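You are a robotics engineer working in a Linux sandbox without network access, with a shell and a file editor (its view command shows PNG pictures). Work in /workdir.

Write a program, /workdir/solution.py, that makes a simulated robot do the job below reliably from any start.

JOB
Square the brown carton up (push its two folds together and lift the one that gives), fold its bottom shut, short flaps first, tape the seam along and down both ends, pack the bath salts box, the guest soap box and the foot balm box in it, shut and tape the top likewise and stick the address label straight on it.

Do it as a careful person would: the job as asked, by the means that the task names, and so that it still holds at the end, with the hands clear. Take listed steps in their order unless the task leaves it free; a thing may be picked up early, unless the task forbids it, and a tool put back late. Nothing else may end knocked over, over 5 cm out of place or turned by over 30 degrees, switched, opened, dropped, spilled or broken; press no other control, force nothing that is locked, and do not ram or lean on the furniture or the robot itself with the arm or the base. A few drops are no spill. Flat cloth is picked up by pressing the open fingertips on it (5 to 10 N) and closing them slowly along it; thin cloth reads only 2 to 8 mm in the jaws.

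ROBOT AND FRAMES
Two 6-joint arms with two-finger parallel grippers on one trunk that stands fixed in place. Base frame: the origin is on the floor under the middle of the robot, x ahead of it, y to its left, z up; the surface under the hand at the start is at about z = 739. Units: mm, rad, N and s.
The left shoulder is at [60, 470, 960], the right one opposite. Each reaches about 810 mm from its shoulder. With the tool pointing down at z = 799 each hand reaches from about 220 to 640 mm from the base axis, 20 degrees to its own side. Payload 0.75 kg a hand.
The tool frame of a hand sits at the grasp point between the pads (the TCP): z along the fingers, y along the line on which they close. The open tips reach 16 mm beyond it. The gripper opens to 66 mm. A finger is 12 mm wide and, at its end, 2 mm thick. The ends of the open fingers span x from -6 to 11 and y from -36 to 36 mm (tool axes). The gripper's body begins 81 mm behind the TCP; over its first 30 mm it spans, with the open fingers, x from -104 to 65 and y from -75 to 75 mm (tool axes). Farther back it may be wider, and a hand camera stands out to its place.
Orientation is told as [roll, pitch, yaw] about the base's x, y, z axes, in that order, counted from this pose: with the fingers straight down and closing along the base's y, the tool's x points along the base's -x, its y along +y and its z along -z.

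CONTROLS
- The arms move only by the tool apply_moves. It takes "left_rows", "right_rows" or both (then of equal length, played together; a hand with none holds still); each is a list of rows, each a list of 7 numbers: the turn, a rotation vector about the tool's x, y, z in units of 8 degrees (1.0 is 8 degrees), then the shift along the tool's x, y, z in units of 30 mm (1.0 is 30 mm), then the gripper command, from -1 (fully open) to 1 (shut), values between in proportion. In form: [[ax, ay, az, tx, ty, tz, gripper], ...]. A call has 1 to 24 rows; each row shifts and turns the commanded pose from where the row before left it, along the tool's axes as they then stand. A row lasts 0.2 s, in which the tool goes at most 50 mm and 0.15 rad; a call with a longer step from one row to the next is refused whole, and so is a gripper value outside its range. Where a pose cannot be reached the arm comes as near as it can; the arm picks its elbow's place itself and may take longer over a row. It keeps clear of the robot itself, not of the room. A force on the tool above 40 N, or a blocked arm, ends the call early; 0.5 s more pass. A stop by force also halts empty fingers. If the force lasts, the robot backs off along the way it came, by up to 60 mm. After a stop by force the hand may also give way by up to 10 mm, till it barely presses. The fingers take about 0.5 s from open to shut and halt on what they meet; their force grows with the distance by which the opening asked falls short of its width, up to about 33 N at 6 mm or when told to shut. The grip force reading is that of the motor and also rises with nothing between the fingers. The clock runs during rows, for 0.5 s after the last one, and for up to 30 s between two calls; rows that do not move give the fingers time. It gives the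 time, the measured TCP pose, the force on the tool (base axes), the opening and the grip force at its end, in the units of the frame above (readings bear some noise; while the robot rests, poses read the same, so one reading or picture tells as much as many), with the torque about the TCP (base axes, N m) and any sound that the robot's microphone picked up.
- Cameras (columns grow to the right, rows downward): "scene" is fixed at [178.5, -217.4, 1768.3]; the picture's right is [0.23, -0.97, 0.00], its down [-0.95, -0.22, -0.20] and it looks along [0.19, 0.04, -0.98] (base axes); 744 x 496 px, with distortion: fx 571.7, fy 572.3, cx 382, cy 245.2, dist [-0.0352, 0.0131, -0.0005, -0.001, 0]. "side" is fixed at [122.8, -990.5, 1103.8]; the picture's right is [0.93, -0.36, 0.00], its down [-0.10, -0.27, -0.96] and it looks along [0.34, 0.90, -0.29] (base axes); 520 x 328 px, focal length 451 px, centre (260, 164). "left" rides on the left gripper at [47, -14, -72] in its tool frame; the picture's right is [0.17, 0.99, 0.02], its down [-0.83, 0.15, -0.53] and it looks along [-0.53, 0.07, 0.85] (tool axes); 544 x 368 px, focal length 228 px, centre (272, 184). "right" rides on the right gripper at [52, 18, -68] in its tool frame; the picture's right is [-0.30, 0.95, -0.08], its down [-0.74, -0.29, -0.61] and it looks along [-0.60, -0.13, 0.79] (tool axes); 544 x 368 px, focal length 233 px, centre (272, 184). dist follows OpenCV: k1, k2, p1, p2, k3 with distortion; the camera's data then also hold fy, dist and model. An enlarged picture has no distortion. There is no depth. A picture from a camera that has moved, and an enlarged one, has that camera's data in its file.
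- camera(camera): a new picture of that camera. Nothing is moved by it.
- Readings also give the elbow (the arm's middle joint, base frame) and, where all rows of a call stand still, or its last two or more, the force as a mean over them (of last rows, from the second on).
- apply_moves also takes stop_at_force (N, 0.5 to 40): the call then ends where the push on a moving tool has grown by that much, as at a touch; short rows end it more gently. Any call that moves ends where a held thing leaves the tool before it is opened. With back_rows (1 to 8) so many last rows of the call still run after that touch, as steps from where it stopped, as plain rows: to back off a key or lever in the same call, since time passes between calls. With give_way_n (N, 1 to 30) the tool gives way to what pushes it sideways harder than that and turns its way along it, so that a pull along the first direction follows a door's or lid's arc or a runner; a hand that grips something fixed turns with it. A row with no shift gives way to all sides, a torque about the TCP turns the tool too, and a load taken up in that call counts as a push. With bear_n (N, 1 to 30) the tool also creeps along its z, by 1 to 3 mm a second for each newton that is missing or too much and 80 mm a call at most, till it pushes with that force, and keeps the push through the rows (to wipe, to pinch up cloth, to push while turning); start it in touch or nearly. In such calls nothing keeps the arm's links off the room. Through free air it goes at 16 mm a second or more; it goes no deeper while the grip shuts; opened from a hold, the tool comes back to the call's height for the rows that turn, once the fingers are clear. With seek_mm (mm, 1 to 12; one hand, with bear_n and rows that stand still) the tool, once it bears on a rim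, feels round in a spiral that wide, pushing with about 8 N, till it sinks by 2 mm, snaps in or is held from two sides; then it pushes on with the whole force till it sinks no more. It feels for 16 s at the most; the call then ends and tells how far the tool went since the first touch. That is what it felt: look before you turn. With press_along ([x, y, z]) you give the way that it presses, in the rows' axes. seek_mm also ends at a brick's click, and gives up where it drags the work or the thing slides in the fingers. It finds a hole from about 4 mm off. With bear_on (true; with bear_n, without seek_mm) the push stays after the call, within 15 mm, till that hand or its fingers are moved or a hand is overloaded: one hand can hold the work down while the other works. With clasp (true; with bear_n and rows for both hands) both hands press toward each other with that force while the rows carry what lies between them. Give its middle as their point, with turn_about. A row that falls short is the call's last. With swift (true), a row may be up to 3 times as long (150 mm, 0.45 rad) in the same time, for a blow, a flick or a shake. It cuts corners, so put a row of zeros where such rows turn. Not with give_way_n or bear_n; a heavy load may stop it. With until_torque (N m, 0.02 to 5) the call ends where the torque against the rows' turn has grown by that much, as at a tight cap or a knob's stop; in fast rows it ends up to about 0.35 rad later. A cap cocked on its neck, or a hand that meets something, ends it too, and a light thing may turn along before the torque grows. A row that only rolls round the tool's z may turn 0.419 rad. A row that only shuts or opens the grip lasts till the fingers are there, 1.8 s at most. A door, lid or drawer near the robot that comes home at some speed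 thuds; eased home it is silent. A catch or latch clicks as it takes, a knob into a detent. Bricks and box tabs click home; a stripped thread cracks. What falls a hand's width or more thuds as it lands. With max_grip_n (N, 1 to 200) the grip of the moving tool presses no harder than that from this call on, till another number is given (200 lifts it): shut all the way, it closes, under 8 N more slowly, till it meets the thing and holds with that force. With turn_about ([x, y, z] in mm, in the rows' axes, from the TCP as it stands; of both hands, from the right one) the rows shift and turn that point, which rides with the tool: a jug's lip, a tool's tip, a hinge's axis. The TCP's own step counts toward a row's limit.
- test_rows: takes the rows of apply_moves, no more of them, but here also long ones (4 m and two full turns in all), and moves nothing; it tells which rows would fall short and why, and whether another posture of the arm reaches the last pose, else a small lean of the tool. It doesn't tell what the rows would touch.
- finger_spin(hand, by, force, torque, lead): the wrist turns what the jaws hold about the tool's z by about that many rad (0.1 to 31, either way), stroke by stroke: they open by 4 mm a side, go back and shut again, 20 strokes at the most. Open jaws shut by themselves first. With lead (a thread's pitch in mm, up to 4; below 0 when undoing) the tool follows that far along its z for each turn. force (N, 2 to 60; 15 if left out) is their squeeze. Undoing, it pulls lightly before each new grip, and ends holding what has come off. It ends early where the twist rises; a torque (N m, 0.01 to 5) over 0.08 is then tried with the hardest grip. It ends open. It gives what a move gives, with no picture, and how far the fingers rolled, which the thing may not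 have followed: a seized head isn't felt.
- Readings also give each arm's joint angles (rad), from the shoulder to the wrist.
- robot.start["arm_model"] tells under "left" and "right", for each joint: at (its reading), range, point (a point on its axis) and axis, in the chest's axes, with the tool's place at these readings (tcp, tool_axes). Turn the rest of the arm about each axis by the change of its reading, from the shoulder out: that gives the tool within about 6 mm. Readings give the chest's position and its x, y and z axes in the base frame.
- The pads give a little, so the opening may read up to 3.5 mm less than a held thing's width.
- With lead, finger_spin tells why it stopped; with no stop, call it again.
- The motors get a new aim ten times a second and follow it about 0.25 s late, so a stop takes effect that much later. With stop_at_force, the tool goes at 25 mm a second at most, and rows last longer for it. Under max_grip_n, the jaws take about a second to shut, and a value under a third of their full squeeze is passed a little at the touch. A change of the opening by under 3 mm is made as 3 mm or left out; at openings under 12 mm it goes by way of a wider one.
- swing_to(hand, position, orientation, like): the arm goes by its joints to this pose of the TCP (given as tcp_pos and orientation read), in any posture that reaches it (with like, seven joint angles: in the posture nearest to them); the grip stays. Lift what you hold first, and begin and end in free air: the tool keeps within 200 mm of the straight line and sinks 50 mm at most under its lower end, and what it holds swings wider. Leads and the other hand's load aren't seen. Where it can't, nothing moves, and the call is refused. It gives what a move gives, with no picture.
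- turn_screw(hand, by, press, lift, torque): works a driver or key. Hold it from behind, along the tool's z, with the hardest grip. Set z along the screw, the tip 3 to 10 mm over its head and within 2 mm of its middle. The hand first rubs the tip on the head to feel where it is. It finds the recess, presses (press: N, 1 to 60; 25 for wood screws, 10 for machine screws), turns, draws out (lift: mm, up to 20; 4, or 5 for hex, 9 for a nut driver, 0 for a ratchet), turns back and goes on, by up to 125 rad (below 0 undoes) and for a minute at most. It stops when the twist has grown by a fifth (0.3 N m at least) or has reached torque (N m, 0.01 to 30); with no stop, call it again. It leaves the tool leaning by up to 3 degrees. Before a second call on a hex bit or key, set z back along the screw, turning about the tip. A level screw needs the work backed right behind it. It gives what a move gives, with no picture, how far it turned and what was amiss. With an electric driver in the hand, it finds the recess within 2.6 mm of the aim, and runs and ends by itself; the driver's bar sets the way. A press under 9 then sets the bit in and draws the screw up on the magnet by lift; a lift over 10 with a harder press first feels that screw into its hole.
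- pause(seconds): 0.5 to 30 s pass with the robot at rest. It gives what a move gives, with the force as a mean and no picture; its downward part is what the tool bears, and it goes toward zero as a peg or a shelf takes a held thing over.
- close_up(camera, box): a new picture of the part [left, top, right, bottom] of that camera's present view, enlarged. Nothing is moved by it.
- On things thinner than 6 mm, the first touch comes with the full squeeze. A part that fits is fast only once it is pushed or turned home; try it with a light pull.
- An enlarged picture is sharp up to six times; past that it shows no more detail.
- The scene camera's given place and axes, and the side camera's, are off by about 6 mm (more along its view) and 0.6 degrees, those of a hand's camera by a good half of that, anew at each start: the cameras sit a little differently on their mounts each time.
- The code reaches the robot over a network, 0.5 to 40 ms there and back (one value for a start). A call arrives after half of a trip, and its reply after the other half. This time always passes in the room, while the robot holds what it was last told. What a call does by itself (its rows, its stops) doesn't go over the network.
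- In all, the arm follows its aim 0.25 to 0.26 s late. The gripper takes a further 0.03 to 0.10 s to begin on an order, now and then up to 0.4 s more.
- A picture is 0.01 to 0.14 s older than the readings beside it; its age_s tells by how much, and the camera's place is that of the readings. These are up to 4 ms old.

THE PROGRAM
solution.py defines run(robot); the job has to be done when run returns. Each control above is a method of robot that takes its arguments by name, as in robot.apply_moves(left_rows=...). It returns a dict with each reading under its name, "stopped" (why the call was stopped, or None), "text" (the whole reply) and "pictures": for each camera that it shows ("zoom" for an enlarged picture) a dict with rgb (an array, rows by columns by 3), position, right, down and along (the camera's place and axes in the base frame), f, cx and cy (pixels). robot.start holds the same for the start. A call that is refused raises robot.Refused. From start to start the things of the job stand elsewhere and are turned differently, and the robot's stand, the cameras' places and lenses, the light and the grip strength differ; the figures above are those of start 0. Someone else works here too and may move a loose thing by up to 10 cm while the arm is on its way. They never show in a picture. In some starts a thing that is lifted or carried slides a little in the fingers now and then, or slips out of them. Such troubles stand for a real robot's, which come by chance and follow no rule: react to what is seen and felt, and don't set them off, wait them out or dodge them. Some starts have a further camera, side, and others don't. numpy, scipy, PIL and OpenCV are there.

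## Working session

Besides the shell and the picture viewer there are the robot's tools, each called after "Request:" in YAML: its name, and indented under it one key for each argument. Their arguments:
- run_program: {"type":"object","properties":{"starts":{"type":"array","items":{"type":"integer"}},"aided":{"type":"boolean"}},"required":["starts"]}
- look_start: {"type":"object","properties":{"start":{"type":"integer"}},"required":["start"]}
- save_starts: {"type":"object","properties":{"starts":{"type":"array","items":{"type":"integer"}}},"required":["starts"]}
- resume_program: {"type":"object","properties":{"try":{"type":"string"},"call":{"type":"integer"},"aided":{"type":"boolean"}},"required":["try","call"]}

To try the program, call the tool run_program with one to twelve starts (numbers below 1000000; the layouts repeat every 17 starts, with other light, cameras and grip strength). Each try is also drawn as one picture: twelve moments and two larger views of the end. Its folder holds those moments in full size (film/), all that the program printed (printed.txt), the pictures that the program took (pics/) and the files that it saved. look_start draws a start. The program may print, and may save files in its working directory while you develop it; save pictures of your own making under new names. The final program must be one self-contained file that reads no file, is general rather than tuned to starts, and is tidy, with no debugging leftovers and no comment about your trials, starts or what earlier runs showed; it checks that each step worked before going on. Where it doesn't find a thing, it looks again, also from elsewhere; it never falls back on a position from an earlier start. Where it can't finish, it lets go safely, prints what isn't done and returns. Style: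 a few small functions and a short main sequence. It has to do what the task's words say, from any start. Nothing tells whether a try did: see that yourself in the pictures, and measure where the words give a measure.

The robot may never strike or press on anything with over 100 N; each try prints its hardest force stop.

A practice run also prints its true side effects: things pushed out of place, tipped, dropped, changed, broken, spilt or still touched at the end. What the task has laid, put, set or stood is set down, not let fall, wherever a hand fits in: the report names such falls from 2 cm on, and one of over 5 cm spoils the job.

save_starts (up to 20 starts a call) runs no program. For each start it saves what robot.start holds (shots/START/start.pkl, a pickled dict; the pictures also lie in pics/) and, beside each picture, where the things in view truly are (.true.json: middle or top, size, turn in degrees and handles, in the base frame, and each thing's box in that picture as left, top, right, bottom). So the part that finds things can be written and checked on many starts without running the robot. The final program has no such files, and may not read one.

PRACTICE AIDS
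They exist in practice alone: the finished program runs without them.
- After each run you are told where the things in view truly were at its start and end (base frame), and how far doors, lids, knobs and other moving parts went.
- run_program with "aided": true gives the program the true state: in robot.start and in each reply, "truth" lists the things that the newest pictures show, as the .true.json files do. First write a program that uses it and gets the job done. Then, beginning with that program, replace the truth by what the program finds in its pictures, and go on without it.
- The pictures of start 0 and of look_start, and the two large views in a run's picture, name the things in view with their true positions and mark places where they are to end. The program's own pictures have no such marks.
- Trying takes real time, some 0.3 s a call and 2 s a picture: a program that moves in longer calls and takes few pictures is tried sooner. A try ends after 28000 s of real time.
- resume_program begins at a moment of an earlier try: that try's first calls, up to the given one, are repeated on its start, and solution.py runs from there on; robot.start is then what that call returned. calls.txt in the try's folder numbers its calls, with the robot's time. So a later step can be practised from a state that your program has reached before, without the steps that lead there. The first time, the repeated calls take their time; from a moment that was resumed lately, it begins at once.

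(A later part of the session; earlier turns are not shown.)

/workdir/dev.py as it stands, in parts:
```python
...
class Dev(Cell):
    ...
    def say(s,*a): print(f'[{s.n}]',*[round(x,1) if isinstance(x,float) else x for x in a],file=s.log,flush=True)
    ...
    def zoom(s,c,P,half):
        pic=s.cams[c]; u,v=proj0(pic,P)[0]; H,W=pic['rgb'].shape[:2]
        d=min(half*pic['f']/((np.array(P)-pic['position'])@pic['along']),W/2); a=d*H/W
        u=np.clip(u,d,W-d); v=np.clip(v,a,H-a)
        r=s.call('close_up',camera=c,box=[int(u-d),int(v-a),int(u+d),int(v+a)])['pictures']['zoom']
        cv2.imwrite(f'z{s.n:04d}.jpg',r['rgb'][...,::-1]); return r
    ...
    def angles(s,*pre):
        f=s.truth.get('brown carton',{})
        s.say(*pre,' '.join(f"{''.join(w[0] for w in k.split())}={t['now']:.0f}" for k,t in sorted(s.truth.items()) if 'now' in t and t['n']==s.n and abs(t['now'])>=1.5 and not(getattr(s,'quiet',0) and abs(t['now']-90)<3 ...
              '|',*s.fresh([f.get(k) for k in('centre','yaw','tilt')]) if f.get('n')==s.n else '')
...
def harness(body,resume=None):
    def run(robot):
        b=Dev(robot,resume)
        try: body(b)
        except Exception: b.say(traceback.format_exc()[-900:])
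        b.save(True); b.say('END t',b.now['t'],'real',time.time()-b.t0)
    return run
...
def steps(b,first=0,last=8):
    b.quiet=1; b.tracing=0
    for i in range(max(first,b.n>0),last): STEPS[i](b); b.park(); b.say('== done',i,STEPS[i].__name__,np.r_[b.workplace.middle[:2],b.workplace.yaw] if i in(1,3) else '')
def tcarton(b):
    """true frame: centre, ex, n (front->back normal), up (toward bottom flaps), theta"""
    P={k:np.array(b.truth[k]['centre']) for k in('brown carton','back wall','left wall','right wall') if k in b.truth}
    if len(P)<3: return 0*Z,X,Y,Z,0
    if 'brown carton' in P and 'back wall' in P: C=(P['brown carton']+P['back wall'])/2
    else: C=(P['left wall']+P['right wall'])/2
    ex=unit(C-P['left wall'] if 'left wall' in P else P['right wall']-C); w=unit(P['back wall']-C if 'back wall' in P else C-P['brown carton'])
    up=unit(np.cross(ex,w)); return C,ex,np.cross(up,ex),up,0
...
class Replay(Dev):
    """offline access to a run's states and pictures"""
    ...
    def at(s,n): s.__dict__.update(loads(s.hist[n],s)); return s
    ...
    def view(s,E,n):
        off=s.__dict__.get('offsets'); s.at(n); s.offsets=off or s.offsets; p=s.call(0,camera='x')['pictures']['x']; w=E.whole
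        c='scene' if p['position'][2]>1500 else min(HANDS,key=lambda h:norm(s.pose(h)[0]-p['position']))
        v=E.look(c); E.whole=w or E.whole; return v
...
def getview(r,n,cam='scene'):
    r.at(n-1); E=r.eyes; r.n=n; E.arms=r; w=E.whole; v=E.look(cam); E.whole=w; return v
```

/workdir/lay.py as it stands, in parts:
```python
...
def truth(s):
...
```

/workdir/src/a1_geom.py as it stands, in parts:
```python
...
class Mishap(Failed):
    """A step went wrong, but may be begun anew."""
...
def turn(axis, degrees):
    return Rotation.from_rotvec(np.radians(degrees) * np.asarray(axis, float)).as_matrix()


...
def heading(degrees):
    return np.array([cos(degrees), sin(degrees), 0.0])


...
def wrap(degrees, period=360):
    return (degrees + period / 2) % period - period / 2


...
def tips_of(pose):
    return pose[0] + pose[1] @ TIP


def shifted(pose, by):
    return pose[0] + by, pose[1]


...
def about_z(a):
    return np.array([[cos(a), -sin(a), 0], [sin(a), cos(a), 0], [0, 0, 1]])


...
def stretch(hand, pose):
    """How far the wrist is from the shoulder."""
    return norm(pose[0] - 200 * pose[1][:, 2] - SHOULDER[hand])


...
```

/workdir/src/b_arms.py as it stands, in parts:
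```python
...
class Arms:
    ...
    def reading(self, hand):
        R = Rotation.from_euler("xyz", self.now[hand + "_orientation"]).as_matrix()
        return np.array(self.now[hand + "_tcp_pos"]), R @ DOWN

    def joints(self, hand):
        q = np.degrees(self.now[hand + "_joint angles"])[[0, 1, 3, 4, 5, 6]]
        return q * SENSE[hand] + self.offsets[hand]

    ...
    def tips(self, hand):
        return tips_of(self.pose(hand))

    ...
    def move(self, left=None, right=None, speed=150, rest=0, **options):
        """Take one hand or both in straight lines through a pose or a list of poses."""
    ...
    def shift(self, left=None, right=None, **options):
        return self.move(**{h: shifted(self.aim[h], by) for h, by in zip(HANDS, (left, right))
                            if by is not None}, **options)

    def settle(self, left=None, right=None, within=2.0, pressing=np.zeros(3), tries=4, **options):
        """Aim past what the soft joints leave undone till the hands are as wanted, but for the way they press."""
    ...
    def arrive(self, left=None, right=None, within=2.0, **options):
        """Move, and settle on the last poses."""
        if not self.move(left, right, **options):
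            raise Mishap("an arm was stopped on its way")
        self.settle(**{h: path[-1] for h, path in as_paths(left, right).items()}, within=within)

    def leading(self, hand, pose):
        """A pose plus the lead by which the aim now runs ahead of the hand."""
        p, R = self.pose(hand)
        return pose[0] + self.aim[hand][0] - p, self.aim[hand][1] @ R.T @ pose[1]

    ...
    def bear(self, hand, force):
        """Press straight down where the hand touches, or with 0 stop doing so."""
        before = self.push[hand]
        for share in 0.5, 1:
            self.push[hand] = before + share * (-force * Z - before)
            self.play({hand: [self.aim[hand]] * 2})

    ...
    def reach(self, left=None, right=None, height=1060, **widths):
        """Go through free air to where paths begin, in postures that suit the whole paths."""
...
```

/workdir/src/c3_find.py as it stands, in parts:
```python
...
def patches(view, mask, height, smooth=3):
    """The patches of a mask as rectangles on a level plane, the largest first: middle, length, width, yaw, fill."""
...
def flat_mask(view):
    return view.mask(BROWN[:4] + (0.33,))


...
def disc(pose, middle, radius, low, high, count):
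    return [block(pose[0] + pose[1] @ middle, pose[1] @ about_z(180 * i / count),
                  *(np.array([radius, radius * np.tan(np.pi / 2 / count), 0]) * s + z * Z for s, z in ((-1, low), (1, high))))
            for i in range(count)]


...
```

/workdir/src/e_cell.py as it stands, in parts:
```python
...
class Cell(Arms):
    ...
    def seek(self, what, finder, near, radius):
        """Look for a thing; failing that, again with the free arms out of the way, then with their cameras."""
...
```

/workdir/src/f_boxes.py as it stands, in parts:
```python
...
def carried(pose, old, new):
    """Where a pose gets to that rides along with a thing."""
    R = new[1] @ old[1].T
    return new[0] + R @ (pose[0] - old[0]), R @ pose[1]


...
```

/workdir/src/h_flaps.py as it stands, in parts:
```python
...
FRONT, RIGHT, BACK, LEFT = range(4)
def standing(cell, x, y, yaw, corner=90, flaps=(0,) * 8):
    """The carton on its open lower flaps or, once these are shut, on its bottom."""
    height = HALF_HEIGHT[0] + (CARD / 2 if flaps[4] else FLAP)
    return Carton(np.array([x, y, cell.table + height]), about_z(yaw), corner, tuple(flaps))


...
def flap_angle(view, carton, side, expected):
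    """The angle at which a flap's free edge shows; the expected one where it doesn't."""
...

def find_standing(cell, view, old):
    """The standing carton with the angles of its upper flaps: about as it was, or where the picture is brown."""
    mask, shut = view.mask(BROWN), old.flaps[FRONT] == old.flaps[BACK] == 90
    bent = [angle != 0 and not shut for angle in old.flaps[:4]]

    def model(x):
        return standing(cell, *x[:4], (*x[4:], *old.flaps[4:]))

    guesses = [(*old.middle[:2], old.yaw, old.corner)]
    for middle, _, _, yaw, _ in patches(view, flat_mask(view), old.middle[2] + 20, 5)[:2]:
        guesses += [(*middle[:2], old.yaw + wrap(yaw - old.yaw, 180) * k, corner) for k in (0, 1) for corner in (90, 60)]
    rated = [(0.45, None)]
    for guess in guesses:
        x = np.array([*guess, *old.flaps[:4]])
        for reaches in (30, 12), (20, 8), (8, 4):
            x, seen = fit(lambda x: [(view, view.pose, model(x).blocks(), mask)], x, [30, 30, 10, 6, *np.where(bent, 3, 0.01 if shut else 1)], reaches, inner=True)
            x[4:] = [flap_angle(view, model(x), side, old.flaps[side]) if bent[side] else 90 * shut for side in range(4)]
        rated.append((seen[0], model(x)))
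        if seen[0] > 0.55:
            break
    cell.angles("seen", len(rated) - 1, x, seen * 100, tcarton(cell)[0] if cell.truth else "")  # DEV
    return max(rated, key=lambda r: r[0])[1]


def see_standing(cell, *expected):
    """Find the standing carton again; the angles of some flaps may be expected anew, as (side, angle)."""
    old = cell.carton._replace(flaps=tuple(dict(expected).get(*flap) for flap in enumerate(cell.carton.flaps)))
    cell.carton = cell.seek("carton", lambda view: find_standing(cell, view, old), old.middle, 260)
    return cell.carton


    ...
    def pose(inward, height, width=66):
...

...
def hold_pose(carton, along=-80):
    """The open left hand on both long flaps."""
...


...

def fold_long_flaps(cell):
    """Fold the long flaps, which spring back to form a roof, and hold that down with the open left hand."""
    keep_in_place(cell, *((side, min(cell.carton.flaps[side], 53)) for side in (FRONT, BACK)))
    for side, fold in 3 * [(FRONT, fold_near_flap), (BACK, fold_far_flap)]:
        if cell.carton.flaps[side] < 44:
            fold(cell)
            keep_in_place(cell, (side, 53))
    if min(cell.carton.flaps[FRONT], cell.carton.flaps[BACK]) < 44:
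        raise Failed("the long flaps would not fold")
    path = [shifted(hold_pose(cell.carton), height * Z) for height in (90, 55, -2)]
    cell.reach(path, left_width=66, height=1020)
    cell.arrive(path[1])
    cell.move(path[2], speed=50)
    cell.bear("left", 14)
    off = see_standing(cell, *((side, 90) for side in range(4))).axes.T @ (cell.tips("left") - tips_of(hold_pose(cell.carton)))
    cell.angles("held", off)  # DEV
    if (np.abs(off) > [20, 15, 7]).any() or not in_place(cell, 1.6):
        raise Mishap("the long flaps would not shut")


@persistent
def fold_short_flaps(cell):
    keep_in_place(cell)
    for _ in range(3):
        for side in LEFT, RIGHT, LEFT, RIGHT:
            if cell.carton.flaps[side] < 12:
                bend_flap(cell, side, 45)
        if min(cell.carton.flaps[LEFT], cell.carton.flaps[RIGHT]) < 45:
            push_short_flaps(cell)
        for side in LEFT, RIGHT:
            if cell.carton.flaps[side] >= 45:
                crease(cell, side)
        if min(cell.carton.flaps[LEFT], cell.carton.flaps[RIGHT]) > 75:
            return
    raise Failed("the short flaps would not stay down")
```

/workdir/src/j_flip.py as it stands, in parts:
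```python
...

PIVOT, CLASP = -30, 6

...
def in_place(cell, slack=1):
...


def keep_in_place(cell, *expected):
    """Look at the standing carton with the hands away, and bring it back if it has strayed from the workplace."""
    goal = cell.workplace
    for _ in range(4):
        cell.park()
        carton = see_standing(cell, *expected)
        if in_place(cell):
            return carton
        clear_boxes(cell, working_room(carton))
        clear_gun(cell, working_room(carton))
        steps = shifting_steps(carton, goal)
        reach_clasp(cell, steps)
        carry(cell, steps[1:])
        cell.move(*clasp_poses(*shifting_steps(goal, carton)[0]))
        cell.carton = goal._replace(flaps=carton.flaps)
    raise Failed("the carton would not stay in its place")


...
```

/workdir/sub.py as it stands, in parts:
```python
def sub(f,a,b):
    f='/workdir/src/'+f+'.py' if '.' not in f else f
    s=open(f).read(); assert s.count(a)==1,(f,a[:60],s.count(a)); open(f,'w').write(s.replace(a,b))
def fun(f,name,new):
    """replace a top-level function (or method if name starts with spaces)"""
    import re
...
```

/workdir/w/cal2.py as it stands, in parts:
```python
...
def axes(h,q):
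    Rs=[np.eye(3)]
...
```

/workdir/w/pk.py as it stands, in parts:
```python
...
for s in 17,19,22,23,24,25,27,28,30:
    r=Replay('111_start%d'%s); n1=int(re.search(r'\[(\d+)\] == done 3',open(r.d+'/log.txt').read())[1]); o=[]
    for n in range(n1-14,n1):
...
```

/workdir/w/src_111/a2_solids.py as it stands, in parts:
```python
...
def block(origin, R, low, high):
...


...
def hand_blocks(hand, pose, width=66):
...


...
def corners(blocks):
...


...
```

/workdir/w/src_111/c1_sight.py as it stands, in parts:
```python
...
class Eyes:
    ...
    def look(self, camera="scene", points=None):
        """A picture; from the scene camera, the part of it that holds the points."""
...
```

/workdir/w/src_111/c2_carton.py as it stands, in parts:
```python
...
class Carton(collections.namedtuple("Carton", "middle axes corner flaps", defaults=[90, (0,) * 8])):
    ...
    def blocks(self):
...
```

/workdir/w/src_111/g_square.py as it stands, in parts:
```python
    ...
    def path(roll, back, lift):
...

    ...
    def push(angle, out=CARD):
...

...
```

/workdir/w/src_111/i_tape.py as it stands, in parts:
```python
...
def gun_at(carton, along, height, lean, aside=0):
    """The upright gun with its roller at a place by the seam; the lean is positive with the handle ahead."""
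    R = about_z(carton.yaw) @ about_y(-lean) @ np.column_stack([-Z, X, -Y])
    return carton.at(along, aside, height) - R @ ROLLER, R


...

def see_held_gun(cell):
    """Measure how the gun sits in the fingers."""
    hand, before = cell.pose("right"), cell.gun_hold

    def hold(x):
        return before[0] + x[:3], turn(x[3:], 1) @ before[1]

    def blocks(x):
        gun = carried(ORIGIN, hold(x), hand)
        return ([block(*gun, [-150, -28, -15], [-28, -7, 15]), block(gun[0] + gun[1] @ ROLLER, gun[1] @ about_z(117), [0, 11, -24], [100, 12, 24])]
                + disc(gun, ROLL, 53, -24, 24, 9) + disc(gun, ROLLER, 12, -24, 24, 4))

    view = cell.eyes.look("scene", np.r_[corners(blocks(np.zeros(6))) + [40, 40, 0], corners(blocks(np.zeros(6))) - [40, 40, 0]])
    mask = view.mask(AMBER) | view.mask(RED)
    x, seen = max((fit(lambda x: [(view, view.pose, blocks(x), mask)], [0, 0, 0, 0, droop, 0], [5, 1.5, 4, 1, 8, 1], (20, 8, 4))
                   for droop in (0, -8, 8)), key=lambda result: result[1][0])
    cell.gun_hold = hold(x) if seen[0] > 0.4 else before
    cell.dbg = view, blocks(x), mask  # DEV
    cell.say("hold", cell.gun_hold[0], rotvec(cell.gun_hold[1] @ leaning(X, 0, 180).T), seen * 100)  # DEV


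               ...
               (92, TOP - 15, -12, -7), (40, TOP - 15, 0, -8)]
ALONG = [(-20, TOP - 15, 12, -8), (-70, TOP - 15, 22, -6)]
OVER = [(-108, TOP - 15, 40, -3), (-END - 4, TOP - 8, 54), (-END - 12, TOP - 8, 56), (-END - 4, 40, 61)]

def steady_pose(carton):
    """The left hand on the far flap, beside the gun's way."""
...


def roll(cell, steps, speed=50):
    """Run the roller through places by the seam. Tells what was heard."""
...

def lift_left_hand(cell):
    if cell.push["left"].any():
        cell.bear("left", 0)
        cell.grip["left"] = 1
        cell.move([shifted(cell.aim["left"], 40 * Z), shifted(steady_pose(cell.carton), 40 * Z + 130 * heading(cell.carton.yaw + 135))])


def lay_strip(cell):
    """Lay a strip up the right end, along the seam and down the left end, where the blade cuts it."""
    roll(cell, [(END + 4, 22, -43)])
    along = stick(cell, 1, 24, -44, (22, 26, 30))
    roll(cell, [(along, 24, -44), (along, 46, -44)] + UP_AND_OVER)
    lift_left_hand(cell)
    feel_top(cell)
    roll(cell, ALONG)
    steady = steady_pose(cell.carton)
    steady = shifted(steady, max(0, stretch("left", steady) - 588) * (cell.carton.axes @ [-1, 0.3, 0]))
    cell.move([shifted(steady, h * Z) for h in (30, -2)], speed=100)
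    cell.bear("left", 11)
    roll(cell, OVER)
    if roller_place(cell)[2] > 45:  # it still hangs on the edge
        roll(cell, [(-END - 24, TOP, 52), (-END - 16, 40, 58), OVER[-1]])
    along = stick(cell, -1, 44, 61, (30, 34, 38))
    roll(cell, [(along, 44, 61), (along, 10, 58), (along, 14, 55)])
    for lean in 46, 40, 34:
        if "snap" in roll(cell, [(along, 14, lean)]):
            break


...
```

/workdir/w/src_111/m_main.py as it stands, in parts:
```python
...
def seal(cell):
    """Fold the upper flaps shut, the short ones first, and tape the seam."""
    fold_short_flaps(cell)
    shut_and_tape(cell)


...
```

```bash
cd /workdir && export OMP_NUM_THREADS=1; python3 - <<E
from sub import *
fun('h_flaps','find_standing','''def fit_standing(cell, view, place, flaps):
    """The standing carton that fits the picture best near a guess, after the share of its outline that shows."""
    mask, shut = view.mask(BROWN), flaps[FRONT] == flaps[BACK] == 90
    bent, x = [angle != 0 and not shut for angle in flaps[:4]], np.array([*place, *flaps[:4]])

    def model(x):
        return standing(cell, *x[:4], (*x[4:], *flaps[4:]))

    for reaches in (30, 12), (20, 8), (8, 4):
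        x, seen = fit(lambda x: [(view, view.pose, model(x).blocks(), mask)], x,
                      [30, 30, 10, 6, *np.where(bent, 3, 0.01 if shut else 1)], reaches, inner=True)
        x[4:] = [flap_angle(view, model(x), side, flaps[side]) if bent[side] else 90 * shut for side in range(4)]
    cell.angles("seen", x, seen * 100, tcarton(cell)[0] if cell.truth else "")  # DEV
    return seen[0], model(x)


def find_standing(cell, view, expected):
    """The standing carton, about where it was or else where the picture is brown, with its flaps as expected or as before."""
    old, rated = cell.carton, [(0.45, None)]
    places = [(*old.middle[:2], old.yaw, old.corner)]
    for middle, _, _, yaw, _ in patches(view, flat_mask(view), old.middle[2] + 20, 5)[:2]:
        places += [(*middle[:2], old.yaw + wrap(yaw - old.yaw, 180) * k, corner) for k in (0, 1) for corner in (90, 60)]
    for place in places:
        for flaps in dict.fromkeys([expected, old.flaps]):
            share, carton = fit_standing(cell, view, place, flaps)
            rated.append((share - 0.05 * (flaps != expected), carton))
        share, carton = max(rated, key=lambda rating: rating[0])
        if share > 0.55:
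            break
    return carton
''')
fun('h_flaps','see_standing','''def see_standing(cell, *changes):
    """Find the standing carton again; some flaps may be expected at new angles, as (side, angle)."""
    expected = tuple(dict(changes).get(*flap) for flap in enumerate(cell.carton.flaps))
    cell.carton = cell.seek("carton", lambda view: find_standing(cell, view, expected), cell.carton.middle, 260)
    return cell.carton
''')
E
cat > w/f5.py <<'E'
import sys; sys.path[:0]=['/workdir']
from dev import *
import multiprocessing
np.set_printoptions(precision=0)
def job(d):
  r=Replay(d); r.angles=lambda *a:0; out=[]
  for m in re.finditer(r'\[(\d+)\] seen \d \[(.*?)\]',open(d+'/log.txt').read()):
    n=int(m[1]); x=np.array(m[2].split(),float)
    if pickle.load(open(f'{d}/p{n:04d}.pkl','rb'))['position'][2]<1500: continue
    v=getview(r,n); old=r.carton; o=np.array(old.flaps[:4]); ch=np.abs(x[4:]-o)>9
    if not ch.any(): continue
    e=[o[s] if not ch[s] else (53 if s%2==0 else 22 if x[4+s]<45 else 64 if o[s]<45 else 92) for s in range(4)]
    if (x[4:]==90).all(): e=[90]*4
    place=(*old.middle[:2],old.yaw,old.corner)
    a=fit_standing(r,v,place,(*e,*old.flaps[4:])); b=fit_standing(r,v,place,old.flaps)
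    r.at(n); T=[r.truth.get(f'{w} {"top" if old.flaps[4] else "bottom"} flap',{}).get('now',-1) for w in('front','right','back','left')]
    out.append((a[0]-b[0],f'{d[-7:]} {n} old {o} exp {a[0]:.2f} {np.array(a[1].flaps[:4])} prev {b[0]:.2f} {np.array(b[1].flaps[:4])} true {np.array(T)}',np.abs(np.subtract(a[1].flaps,b[1].flaps)).max()))
  return out
R=sum(multiprocessing.Pool(2).map(job,sorted(glob.glob('/workdir/runs/111_*'))),[])
print(len(R))
for s,t,dd in sorted(R):
  if dd>8 and s<0.05: print(t)
E
time python3 w/f5.py
```

```text
142
start21 250 old [52. 93.  0. 94.] exp 0.14 [45. 93. 33. 94.] prev 0.76 [51. 93.  0. 89.] true [52. 89. 12. 90.]
start19 552 old [ 0. 86.  0. 96.] exp 0.76 [77. 87.  0. 96.] prev 0.96 [ 0. 86.  0. 96.] true [ 3. 84.  2. 89.]
start19 600 old [81. 91. 52. 72.] exp 0.50 [90. 90. 90. 90.] prev 0.69 [85. 84. 71. 69.] true [90. 90.  1. 90.]
start19 670 old [79. 90. 53. 71.] exp 0.50 [90. 90. 90. 90.] prev 0.67 [87. 80. 71. 70.] true [90. 90.  1. 90.]
start19 770 old [77. 90. 52. 76.] exp 0.48 [90. 90. 90. 90.] prev 0.65 [75. 81. 76. 74.] true [90. 90.  1. 90.]
start17 668 old [90. 90. 90. 90.] exp 0.78 [31. 90. 57. 90.] prev 0.84 [90. 90. 90. 90.] true [90. 91. 90. 90.]
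start27 255 old [51. 88. 53. 84.] exp 0.69 [90. 90. 90. 90.] prev 0.73 [66. 88. 80. 84.] true [90. 91. 90. 91.]
start24 571 old [90. 90. 90. 90.] exp 0.84 [29. 90. 57. 90.] prev 0.87 [90. 90. 90. 90.] true [90. 90. 90. 90.]
start27 190 old [ 0.  0.  0. 23.] exp 0.80 [ 0. 24.  0. 23.] prev 0.84 [ 0.  0.  0. 23.] true [-0. 24.  1. 23.]
start23 246 old [52. 89. 53. 76.] exp 0.83 [90. 90. 90. 90.] prev 0.86 [65. 89. 80. 76.] true [90. 90. 90. 90.]
start23 212 old [ 0. 60.  0. 91.] exp 0.75 [ 0. 91.  0. 91.] prev 0.77 [ 0. 77.  0. 92.] true [-0. 90.  0. 88.]
start21 212 old [ 0. 62.  0. 64.] exp 0.86 [ 0. 63.  0. 99.] prev 0.87 [ 0. 63.  0. 43.] true [ -0.  62.   0. 100.]
start19 278 old [52. 89. 52. 96.] exp 0.76 [90. 90. 90. 90.] prev 0.77 [80. 89. 63. 96.] true [90. 90. 90. 90.]
start27 212 old [ 0. 63.  0. 71.] exp 0.86 [ 0. 62.  0. 91.] prev 0.88 [ 0. 62.  0. 74.] true [-0. 63.  1. 91.]
start30 181 old [ 0. 62.  0. 65.] exp 0.81 [ 0. 62.  0. 92.] prev 0.82 [ 0. 62.  0. 62.] true [-0. 62.  1. 90.]
start30 489 old [ 0. 63.  0. 66.] exp 0.90 [ 0. 63.  0. 93.] prev 0.91 [ 0. 63.  0. 59.] true [ 1. 63.  1. 91.]
start22 207 old [ 0. 61.  0. 73.] exp 0.78 [ 0. 60.  0. 94.] prev 0.79 [ 0. 60.  0. 74.] true [ -0.  61.   0. 102.]
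start28 218 old [ 0. 62.  0. 66.] exp 0.88 [ 0. 61.  0. 90.] prev 0.88 [ 0. 61.  0. 63.] true [-0. 62.  1. 90.]
start24 463 old [ 0. 64.  0. 75.] exp 0.98 [ 0. 63.  0. 93.] prev 0.98 [ 0. 64.  0. 84.] true [ 1. 64.  1. 91.]
start19 216 old [ 0. 59.  0. 73.] exp 0.87 [ 0. 59.  0. 93.] prev 0.87 [ 0. 59.  0. 73.] true [-0. 60.  0. 98.]
start28 263 old [52. 90. 53. 78.] exp 0.86 [90. 90. 90. 90.] prev 0.86 [63. 25. 81. 78.] true [90. 90. 90. 90.]
start17 231 old [ 0. 93.  0. 47.] exp 0.97 [ 0. 90.  0. 93.] prev 0.96 [ 0. 90.  0. 48.] true [-0. 91.  0. 93.]
start25 186 old [ 0. 62.  0. 65.] exp 0.83 [ 0. 62.  0. 92.] prev 0.83 [ 0. 62.  0. 54.] true [ 0. 63.  1. 91.]
start18 225 old [ 0. 61.  0. 65.] exp 0.91 [ 0. 61.  0. 98.] prev 0.90 [ 0. 61.  0. 37.] true [-0. 62. -0. 99.]
start20 248 old [ 0. 65.  0. 67.] exp 0.82 [ 0. 65.  0. 92.] prev 0.82 [ 0. 64.  0. 68.] true [-0. 65.  1. 91.]
start24 208 old [ 0. 63.  0. 92.] exp 0.91 [ 0. 90.  0. 92.] prev 0.91 [ 0. 72.  0. 94.] true [-0. 90.  1. 90.]
start28 483 old [ 0. 22.  0. 23.] exp 0.88 [ 0. 69.  0. 64.] prev 0.88 [ 0. 23.  0. 64.] true [ 0. 61.  0. 75.]
start28 496 old [ 0. 69.  0. 65.] exp 0.89 [ 0. 73.  0. 92.] prev 0.89 [ 0. 73.  0. 59.] true [ 0. 61.  0. 91.]
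start24 475 old [ 0. 63.  0. 93.] exp 0.99 [ 0. 91.  0. 93.] prev 0.98 [ 0. 75.  0. 93.] true [ 1. 87.  1. 91.]
start19 528 old [ 0. 62.  0. 71.] exp 0.97 [ 0. 62.  0. 95.] prev 0.96 [ 0. 62.  0. 76.] true [ 0. 63.  0. 89.]
start17 555 old [ 0. 63.  0. 66.] exp 0.95 [ 0. 63.  0. 82.] prev 0.93 [ 0. 63.  0. 62.] true [ 0. 64.  0. 90.]
start17 543 old [ 0. 24.  0. 23.] exp 0.95 [ 0. 63.  0. 65.] prev 0.92 [ 0. 26.  0. 59.] true [ 0. 64.  0. 76.]
start17 193 old [ 0. 24.  0. 23.] exp 0.94 [ 0. 62.  0. 62.] prev 0.91 [ 0. 27.  0. 56.] true [-0. 62.  0. 76.]
start17 523 old [0. 0. 0. 0.] exp 0.95 [ 0.  0.  0. 23.] prev 0.91 [0. 0. 0. 0.] true [ 0. -0.  1. 23.]
start30 532 old [52. 91. 54. 94.] exp 0.96 [90. 90. 90. 90.] prev 0.93 [76. 91. 72. 94.] true [90. 90. 90. 91.]
start22 255 old [52. 89. 52. 97.] exp 0.93 [90. 90. 90. 90.] prev 0.90 [75. 89. 73. 97.] true [90. 92. 90. 91.]
start20 291 old [52. 90. 54. 92.] exp 0.86 [90. 90. 90. 90.] prev 0.83 [74. 90. 75. 92.] true [90. 91. 90. 91.]
start28 463 old [0. 0. 0. 0.] exp 0.92 [ 0.  0.  0. 23.] prev 0.88 [0. 0. 0. 0.] true [ 0. -0.  1. 23.]
start30 227 old [52. 92. 52. 93.] exp 0.94 [90. 90. 90. 90.] prev 0.91 [78. 92. 70. 93.] true [90. 90. 90. 90.]
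start30 170 old [ 0. 24.  0. 23.] exp 0.80 [ 0. 62.  0. 65.] prev 0.76 [ 0. 24.  0. 61.] true [-0. 62.  1. 76.]
start30 474 old [ 0. 23.  0. 23.] exp 0.93 [ 0. 63.  0. 65.] prev 0.89 [ 0. 22.  0. 63.] true [ 1. 63.  1. 75.]
start30 455 old [0. 0. 0. 0.] exp 0.92 [ 0.  0.  0. 23.] prev 0.89 [0. 0. 0. 0.] true [ 1.  0.  1. 24.]
start28 207 old [ 0. 24.  0. 24.] exp 0.87 [ 0. 62.  0. 64.] prev 0.83 [ 0. 26.  0. 61.] true [-0. 62.  1. 76.]
start19 663 old [90. 90. 90. 90.] exp 0.74 [79. 90. 53. 71.] prev 0.70 [90. 90. 90. 90.] true [53. 86.  1. 89.]
start25 243 old [52. 87. 53. 91.] exp 0.97 [90. 90. 90. 90.] prev 0.92 [76. 87. 73. 91.] true [90. 90. 90. 91.]
start30 161 old [ 0.  0.  0. 22.] exp 0.74 [ 0. 24.  0. 23.] prev 0.70 [ 0.  0.  0. 22.] true [-0. 24.  1. 24.]
start20 216 old [0. 0. 0. 0.] exp 0.80 [ 0.  0.  0. 23.] prev 0.75 [0. 0. 0. 0.] true [-0. -0.  1. 24.]
real	0m40.725s
user	1m5.093s
sys	0m1.376s
```

```bash
cd /workdir && export OMP_NUM_THREADS=1; python3 - <<E
from sub import *
sub('h_flaps','share - 0.05 * (flaps','share - 0.1 * (flaps')
fun('h_flaps','fold_long_flaps','''def hold_shut(cell):
    """The folded long flaps spring back to form a roof; hold that down with the open left hand."""
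    keep_in_place(cell, (FRONT, 53), (BACK, 53))
    path = [shifted(hold_pose(cell.carton), height * Z) for height in (90, 55, -2)]
    cell.reach(path, left_width=66, height=1020)
    cell.arrive(path[1])
    cell.move(path[2], speed=50)
    cell.bear("left", 14)
    off = see_standing(cell, *((side, 90) for side in range(4))).axes.T @ (cell.tips("left") - tips_of(hold_pose(cell.carton)))
    cell.angles("held", off)  # DEV
    if (np.abs(off) > [20, 15, 7]).any() or not in_place(cell, 1.6):
        raise Mishap("the long flaps would not shut")
''')
sub('h_flaps','''@persistent
def fold_short_flaps(cell):
    keep_in_place(cell)
''','''def fold_short_flaps(cell):
''')
open('src/h_flaps.py','a').write('''

@persistent
def fold_flaps(cell):
    """Fold the four upper flaps, the short ones first."""
    if keep_in_place(cell).flaps[FRONT] < 6:
        fold_short_flaps(cell)
    for side, fold in (FRONT, fold_near_flap), (BACK, fold_far_flap):
        if cell.carton.flaps[side] < 44:
            fold(cell)
            if keep_in_place(cell, (side, 53)).flaps[side] < 44:
                raise Mishap("a long flap would not fold")
''')
sub('m_main','''    fold_long_flaps(cell)
    tape_seam''','''    hold_shut(cell)
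    tape_seam''')
sub('m_main','''    """Fold the upper flaps shut, the short ones first, and tape the seam."""
    fold_short_flaps(cell)''','''    fold_flaps(cell)''')
sub('j_flip','PIVOT, CLASP = -30, 6','PIVOT, CLASP = -24, 6')
fun('i_tape','lift_left_hand','''def lift_left_hand(cell):
    if cell.push["left"].any():
        cell.bear("left", 0)
        cell.shift(40 * Z)
        cell.grip["left"] = 1
        cell.move(shifted(steady_pose(cell.carton), 40 * Z + 130 * heading(cell.carton.yaw + 135)))
''')
fun('i_tape','see_held_gun','''def see_held_gun(cell, sideways=1):
    """How the gun sits in the fingers; the less sure its place sideways, the higher that number."""
    hand, before = cell.pose("right"), cell.gun_hold

    def hold(x):
        return before[0] + x[:3], turn(x[3:], 1) @ before[1]

    def blocks(x):
        gun = carried(ORIGIN, hold(x), hand)
        return ([block(*gun, [-150, -28, -15], [-28, -7, 15]), block(gun[0] + gun[1] @ ROLLER, gun[1] @ about_z(117), [0, 11, -24], [100, 12, 24])]
                + disc(gun, ROLL, 53, -24, 24, 9) + disc(gun, ROLLER, 12, -24, 24, 4))

    view = cell.eyes.look("scene", np.r_[corners(blocks(np.zeros(6))) + [40, 40, 0], corners(blocks(np.zeros(6))) - [40, 40, 0]])
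    mask = view.mask(AMBER) | view.mask(RED)
    x, seen = max((fit(lambda x: [(view, view.pose, blocks(x), mask)], [0, 0, 0, 0, droop, 0], [5, 1.5, 4, 1, 8, 1], (20, 8, 4))
                   for droop in (0, -8, 8)), key=lambda result: result[1][0])
    cell.dbg = view, blocks(x), mask  # DEV
    cell.say("hold", x, seen * 100)  # DEV
    return hold(x) if seen[0] > 0.4 else before
''')
sub('i_tape','def see_held_gun(cell, sideways=1):\n    """How the gun sits in the fingers; the less sure its place sideways, the higher that number."""','def see_held_gun(cell):\n    """How the gun sits in the fingers."""')
sub('i_tape','    see_held_gun(cell)\n    with','    cell.gun_hold = see_held_gun(cell)\n    with')
sub('i_tape','''    roll(cell, ALONG)
''','''    roll(cell, ALONG)
    see_held_gun(cell)  # DEV
''')
sub('i_tape','''    cell.move([shifted(steady, h * Z) for h in (30, -2)], speed=100)
    cell.bear("left", 11)
    roll(cell, OVER)
''','''    cell.arrive(shifted(steady, 25 * Z), within=4)
    cell.move(cell.leading("left", shifted(steady, -2 * Z)), speed=60)
    cell.bear("left", 11)
    roll(cell, OVER)
    see_held_gun(cell)  # DEV
''')
sub('i_tape','''ALONG = [(-20, TOP - 15, 12, -8), (-70, TOP - 15, 22, -6)]
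OVER = [(-108, TOP - 15, 40, -3), (-END - 4, TOP - 8, 54), (-END - 12, TOP - 8, 56), (-END - 4, 40, 61)]''','''ALONG = [(-20, TOP - 15, 12, -8), (-70, TOP - 15, 22, -6)]
OVER = [(-108, TOP - 15, 40, -3), (-END - 4, TOP - 8, 54), (-END - 12, TOP - 8, 56), (-END - 4, 40, 61)]''')
sub('i_tape','''    return carton.at(along, aside, height) - R @ ROLLER, R''','''    return carton.at(along, aside + max(lean, 0) / 10, height) - R @ ROLLER, R  # leaning ahead, it bends the wrist aside''')
E
grep -n "fold_long_flaps\|fold_short_flaps" src/*.py; cp w/whole.py solution.py; time python3 dry.py 2>&1 | cut -c1-250 | tail -20
```

```text
src/h_flaps.py:217:def fold_short_flaps(cell):
src/h_flaps.py:236:        fold_short_flaps(cell)
0: t=929 calls=590 left trunk 13 pick_box:40<move_box:79; left feeder -1 fold_near_flap:173<fold_flaps:239; left feeder -1 lay_strip:201<tape_seam:220; left feeder 1 lay_strip:202<tape_seam:220; left feeder -1 lift_left_hand:183<tape_seam:223 
1: t=853 calls=531  
2: t=879 calls=563  
3: t=806 calls=507 left trunk 14 pick_box:37<move_box:79; left trunk 14 pick_box:38<move_box:79; left trunk 13 pick_box:40<move_box:79 
4: t=846 calls=533 left feeder -2 fold_near_flap:173<fold_flaps:239 
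5: t=805 calls=524  
6: t=893 calls=566  
7: t=862 calls=532 left trunk 9 pick_box:37<move_box:79; left trunk 9 pick_box:38<move_box:79; left trunk 8 pick_box:40<move_box:79 
8: t=816 calls=519  
9: t=831 calls=528  
10: t=829 calls=530 left j2 -0 pick_box:40<move_box:79; left feeder -2 fold_near_flap:173<fold_flaps:239 
11: t=867 calls=540 left j2 -1 lay_strip:201<tape_seam:220; left j2 -2 lay_strip:202<tape_seam:220; left j2 -1 lift_left_hand:183<tape_seam:223 
12: t=811 calls=521  
13: t=820 calls=524  
14: t=915 calls=578 right leaflet -3 shove:100<slide_flat:120; left feeder -1 fold_near_flap:173<fold_flaps:239; left feeder -3 lay_strip:201<tape_seam:220; left feeder 2 lay_strip:202<tape_seam:220; left feeder -3 lift_left_hand:183<tape_seam:223 
15: t=839 calls=531 left trunk 14 carry:18<turn_over:109; left trunk 10 carry:22<turn_over:109; left trunk 11 carry:24<turn_over:109; left trunk 9 carry:25<turn_over:109; left trunk 15 turn_over:110<body:3 
16: t=816 calls=512  
real	2m40.708s
user	5m6.477s
sys	0m0.885s
```

```bash
cd /workdir && sed -n 95,191p src/a1_geom.py; grep -h "out of reach\|meet" runs/111_start28/log.txt runs/107_start32/log.txt | cut -c1-200; grep -h "== done [13]" runs/111_*/log.txt runs/107_start32/log.txt | cut -c1-80
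```

```text
def about_y(a):
    return np.array([[cos(a), 0, sin(a)], [0, 1, 0], [-sin(a), 0, cos(a)]])


def about_z(a):
    return np.array([[cos(a), -sin(a), 0], [sin(a), cos(a), 0], [0, 0, 1]])


def outward(hand, point):
    """The level direction from a shoulder to a point."""
    return heading(bearing(point - SHOULDER[hand]))


def forward(hand, q):
    upper = about_z(q[0]) @ about_y(q[1])
    lower = upper @ about_y(q[2])
    R = lower @ about_z(q[3]) @ about_y(q[4]) @ about_z(q[5])
    return SHOULDER[hand] + upper @ [60, 0, 300] + 300 * lower[:, 2] + 200 * R[:, 2], R


def postures(hand, pose):
    """Both sets of joint angles that give a tool pose; none where it is too far."""
    d = pose[0] - 200 * pose[1][:, 2] - SHOULDER[hand]
    upper, crook = np.hypot(60, 300), bearing([300, 60])
    if norm(d) > 598:
        return []
    bend = np.degrees(np.arccos(max(-1, (d @ d - upper ** 2 - 300 ** 2) / (600 * upper))))
    lift = bearing([d[2], norm(d[:2])]) - bearing([upper + 300 * cos(bend), 300 * sin(bend)]) - crook
    M = (about_z(bearing(d)) @ about_y(lift + bend + crook)).T @ pose[1]
    nod = np.degrees(np.arccos(np.clip(M[2, 2], -1, 1)))
    return [np.array([bearing(d), lift, bend + crook, bearing(s * M[:2, 2]), s * nod,
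                      bearing([-s * M[2, 0], s * M[2, 1]])]) for s in (1, -1)]


def stretch(hand, pose):
    """How far the wrist is from the shoulder."""
    return norm(pose[0] - 200 * pose[1][:, 2] - SHOULDER[hand])


def eased(hand, pose, length=580):
    """A pose, leaned about its fingertips as far as the arm's length asks for."""
    for tilt in range(0, 70, 2):
        leaned = tips_at(tips_of(pose), turn(np.cross(outward(hand, pose[0]), Z), tilt) @ pose[1])
        if stretch(hand, leaned) < length:
            break
    return leaned


def nearest(hand, pose, q):
    """The joint angles for a pose that lie nearest to q; None where it is too far."""
    return min((q + wrap(o - q) for o in postures(hand, pose)), key=lambda o: norm(o - q), default=None)


def nudged(hand, pose, q, by):
    """Where a pose that rides on the hand gets to when the joints turn on from q."""
    (p0, R0), (p1, R1) = forward(hand, q), forward(hand, q + by)
    return p1 + R1 @ R0.T @ (pose[0] - p0), R1 @ R0.T @ pose[1]


def leeway(q):
    """Degrees left to the nearest joint limit, or to a wrist too straight to steer."""
    return float(min(*(q - LIMITS[:, 0]), *(LIMITS[:, 1] - q), abs(q[4]) - 12))


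def follow(hand, q, path):
    """The joint angles at the end of a path begun at q, and the least leeway on it."""
    least, a = leeway(q), forward(hand, q)
    for b in path:
        n = int(max(norm(b[0] - a[0]) / 20, norm(rotvec(a[1].T @ b[1])) / 6)) + 1
        for k in range(1, n + 1):
            q = nearest(hand, between(a, b, k / n), q)
            if q is None:
                return q, -180
            least = min(least, leeway(q))
        a = b
    return q, least


def best_posture(hand, path):
    """The posture in which to begin a path, and the leeway that it keeps."""
    rated = [(q, follow(hand, q, path[1:])[1]) for q in postures(hand, path[0])]
    return max(rated, key=lambda r: min(r[1], 25) - abs(r[0][3]) / 30, default=(None, -180))


def place_with_wrist(hand, q, point):
    """Joint angles that bring the tool to a point with the wrist joints as in q."""
    q = q.copy()
    for _ in range(8):
        p = forward(hand, q)[0]
        if norm(point - p) < 0.1:
            break
        J = np.column_stack([forward(hand, q + e)[0] - p for e in 0.1 * np.eye(6)[:3]]) * 10
        q[:3] += np.clip(np.linalg.solve(J.T @ J + 0.01 * np.eye(3), J.T @ (point - p)), -10, 10)
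        q[2] = np.clip(q[2], 30, 170)
    return q

[166] STOP ["left hand out of reach, approached as far as the arm can: row 7 (row 7: the arm can't take that pose from this posture; short by 7.0 mm and 0.017 rad)"]
[170] STOP ["left hand out of reach, approached as far as the arm can: row 7 (row 7: the arm can't take that pose from this posture; short by 11.0 mm and 0.017 rad)"]
[312] STOP ["left hand out of reach, approached as far as the arm can: row 9 (row 9: the arm can't take that pose from this posture; short by 37.0 mm and 0.105 rad)"]
[163] == done 1 repeated [ 405. -175.  -48.]
[372] == done 3 turn_over [ 415. -165.  -50.]
[179] == done 1 repeated [ 405. -175.  -50.]
[175] == done 1 repeated [ 405. -175.  -50.]
[346] == done 3 turn_over [ 395. -185.  -54.]
[205] == done 1 repeated [ 405. -175.  -48.]
[171] == done 1 repeated [ 405. -175.  -48.]
[160] == done 1 repeated [ 405. -175.  -50.]
[326] == done 3 turn_over [ 405. -175.  -52.]
[152] == done 1 repeated [ 415. -185.  -50.]
[313] == done 3 turn_over [ 415. -165.  -50.]
[156] == done 1 repeated [ 405. -175.  -50.]
[311] == done 3 turn_over [ 415. -165.  -50.]
[141] == done 1 repeated [ 415. -175.  -50.]
[311] == done 3 turn_over [ 415. -165.  -50.]
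[167] == done 1 repeated [ 405. -175.  -50.]
[324] == done 3 turn_over [ 405. -175.  -52.]
[173] == done 1 repeated [ 405. -175.  -50.]
[333] == done 3 turn_over [ 385. -185.  -56.]
[138] == done 1 repeated [ 405. -175.  -50.]
[302] == done 3 turn_over [ 415. -165.  -50.]
[177] == done 1 square_up [ 375. -185.  -58.]
[314] == done 3 turn_over [ 385. -185.  -58.]
```

```bash
cd /workdir && export OMP_NUM_THREADS=1; grep -n "LIMITS =" src/*.py; grep -n "^TRUNK" -A2 src/*.py; sed -n 198,203p src/i_tape.py; python3 - <<E
from dev import *
r=Replay('111_start28')
for n in range(561,568):
    r.at(n); print(n,r.joints('left')-r.offsets['left'],r.offsets['left'],stretch('left',r.pose('left')))
r=Replay('107_start32')
for n in range(300,314):
    r.at(n); print(n,gap(hand_blocks('left',r.reading('left'),0),TRUNK).round(),r.tips('left'))
E
```

```text
src/a1_geom.py:93:LIMITS = np.array([[-175, 175], [-104, 70], [2, 178], [-175, 175], [-105, 126], [-175, 175]])
src/a2_solids.py:49:TRUNK = [block(np.zeros(3), np.eye(3), [-200, -600, 600], [175, 600, 830])]
    steady = steady_pose(cell.carton)
    steady = shifted(steady, max(0, stretch("left", steady) - 588) * (cell.carton.axes @ [-1, 0.3, 0]))
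    cell.arrive(shifted(steady, 25 * Z), within=4)
    cell.move(cell.leading("left", shifted(steady, -2 * Z)), speed=60)
    cell.bear("left", 11)
    roll(cell, OVER)
561 [-34.8  45.9  73.9 -82.   53.3 106.3] [-0.9  0.4  0.4  4.6  1.1  3.4] 516.6585018286345
562 [-34.9  45.9  73.7 -82.   53.5 106.3] [-0.9  0.4  0.4  4.6  1.1  3.4] 517.0820590960335
563 [-47.2  65.8  40.9 -74.9  46.5  87. ] [-0.9  0.4  0.4  4.6  1.1  3.4] 584.9488288152742
564 [-47.2  66.1  40.6 -75.7  46.3  87.6] [-0.9  0.4  0.4  4.6  1.1  3.4] 585.3431084347815
565 [-47.2  66.4  40.2 -75.5  46.3  87.6] [-0.9  0.4  0.4  4.6  1.1  3.4] 585.846844527544
566 [-47.2  66.4  40.2 -75.5  46.4  87.6] [-0.9  0.4  0.4  4.6  1.1  3.4] 585.8073000662274
567 [-47.2  66.4  40.2 -75.5  46.4  87.6] [-0.9  0.4  0.4  4.6  1.1  3.4] 585.8073000662274Traceback (most recent call last):
  File "<stdin>", line 7, in <module>
AttributeError: 'float' object has no attribute 'round'
```

```bash
cd /workdir && export OMP_NUM_THREADS=1; python3 - <<E
from sub import *
sub('i_tape','''stretch("left", steady) - 588)''','''stretch("left", steady) - 584)''')
sub('i_tape','''    cell.arrive(shifted(steady, 25 * Z), within=4)
''','''    cell.move(shifted(steady, 25 * Z))
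    cell.settle(shifted(steady, 25 * Z), within=4)
''')
E
cat > solution.py <<E
import sys; sys.path.insert(0,'/workdir')
import dev
from dev import *
dev.BOX_GRIP={'23':20,'25':30}.get(os.getcwd()[-2:],12)
def body(b): steps(b)
run=harness(body)
E
python3 dry.py 11 2 | cut -c1-250; cp -r src w/src_112
```

```text
11: t=867 calls=540 left j2 -1 lay_strip:203<tape_seam:221; left j2 -0 lift_left_hand:183<tape_seam:224 
2: t=879 calls=563  
```

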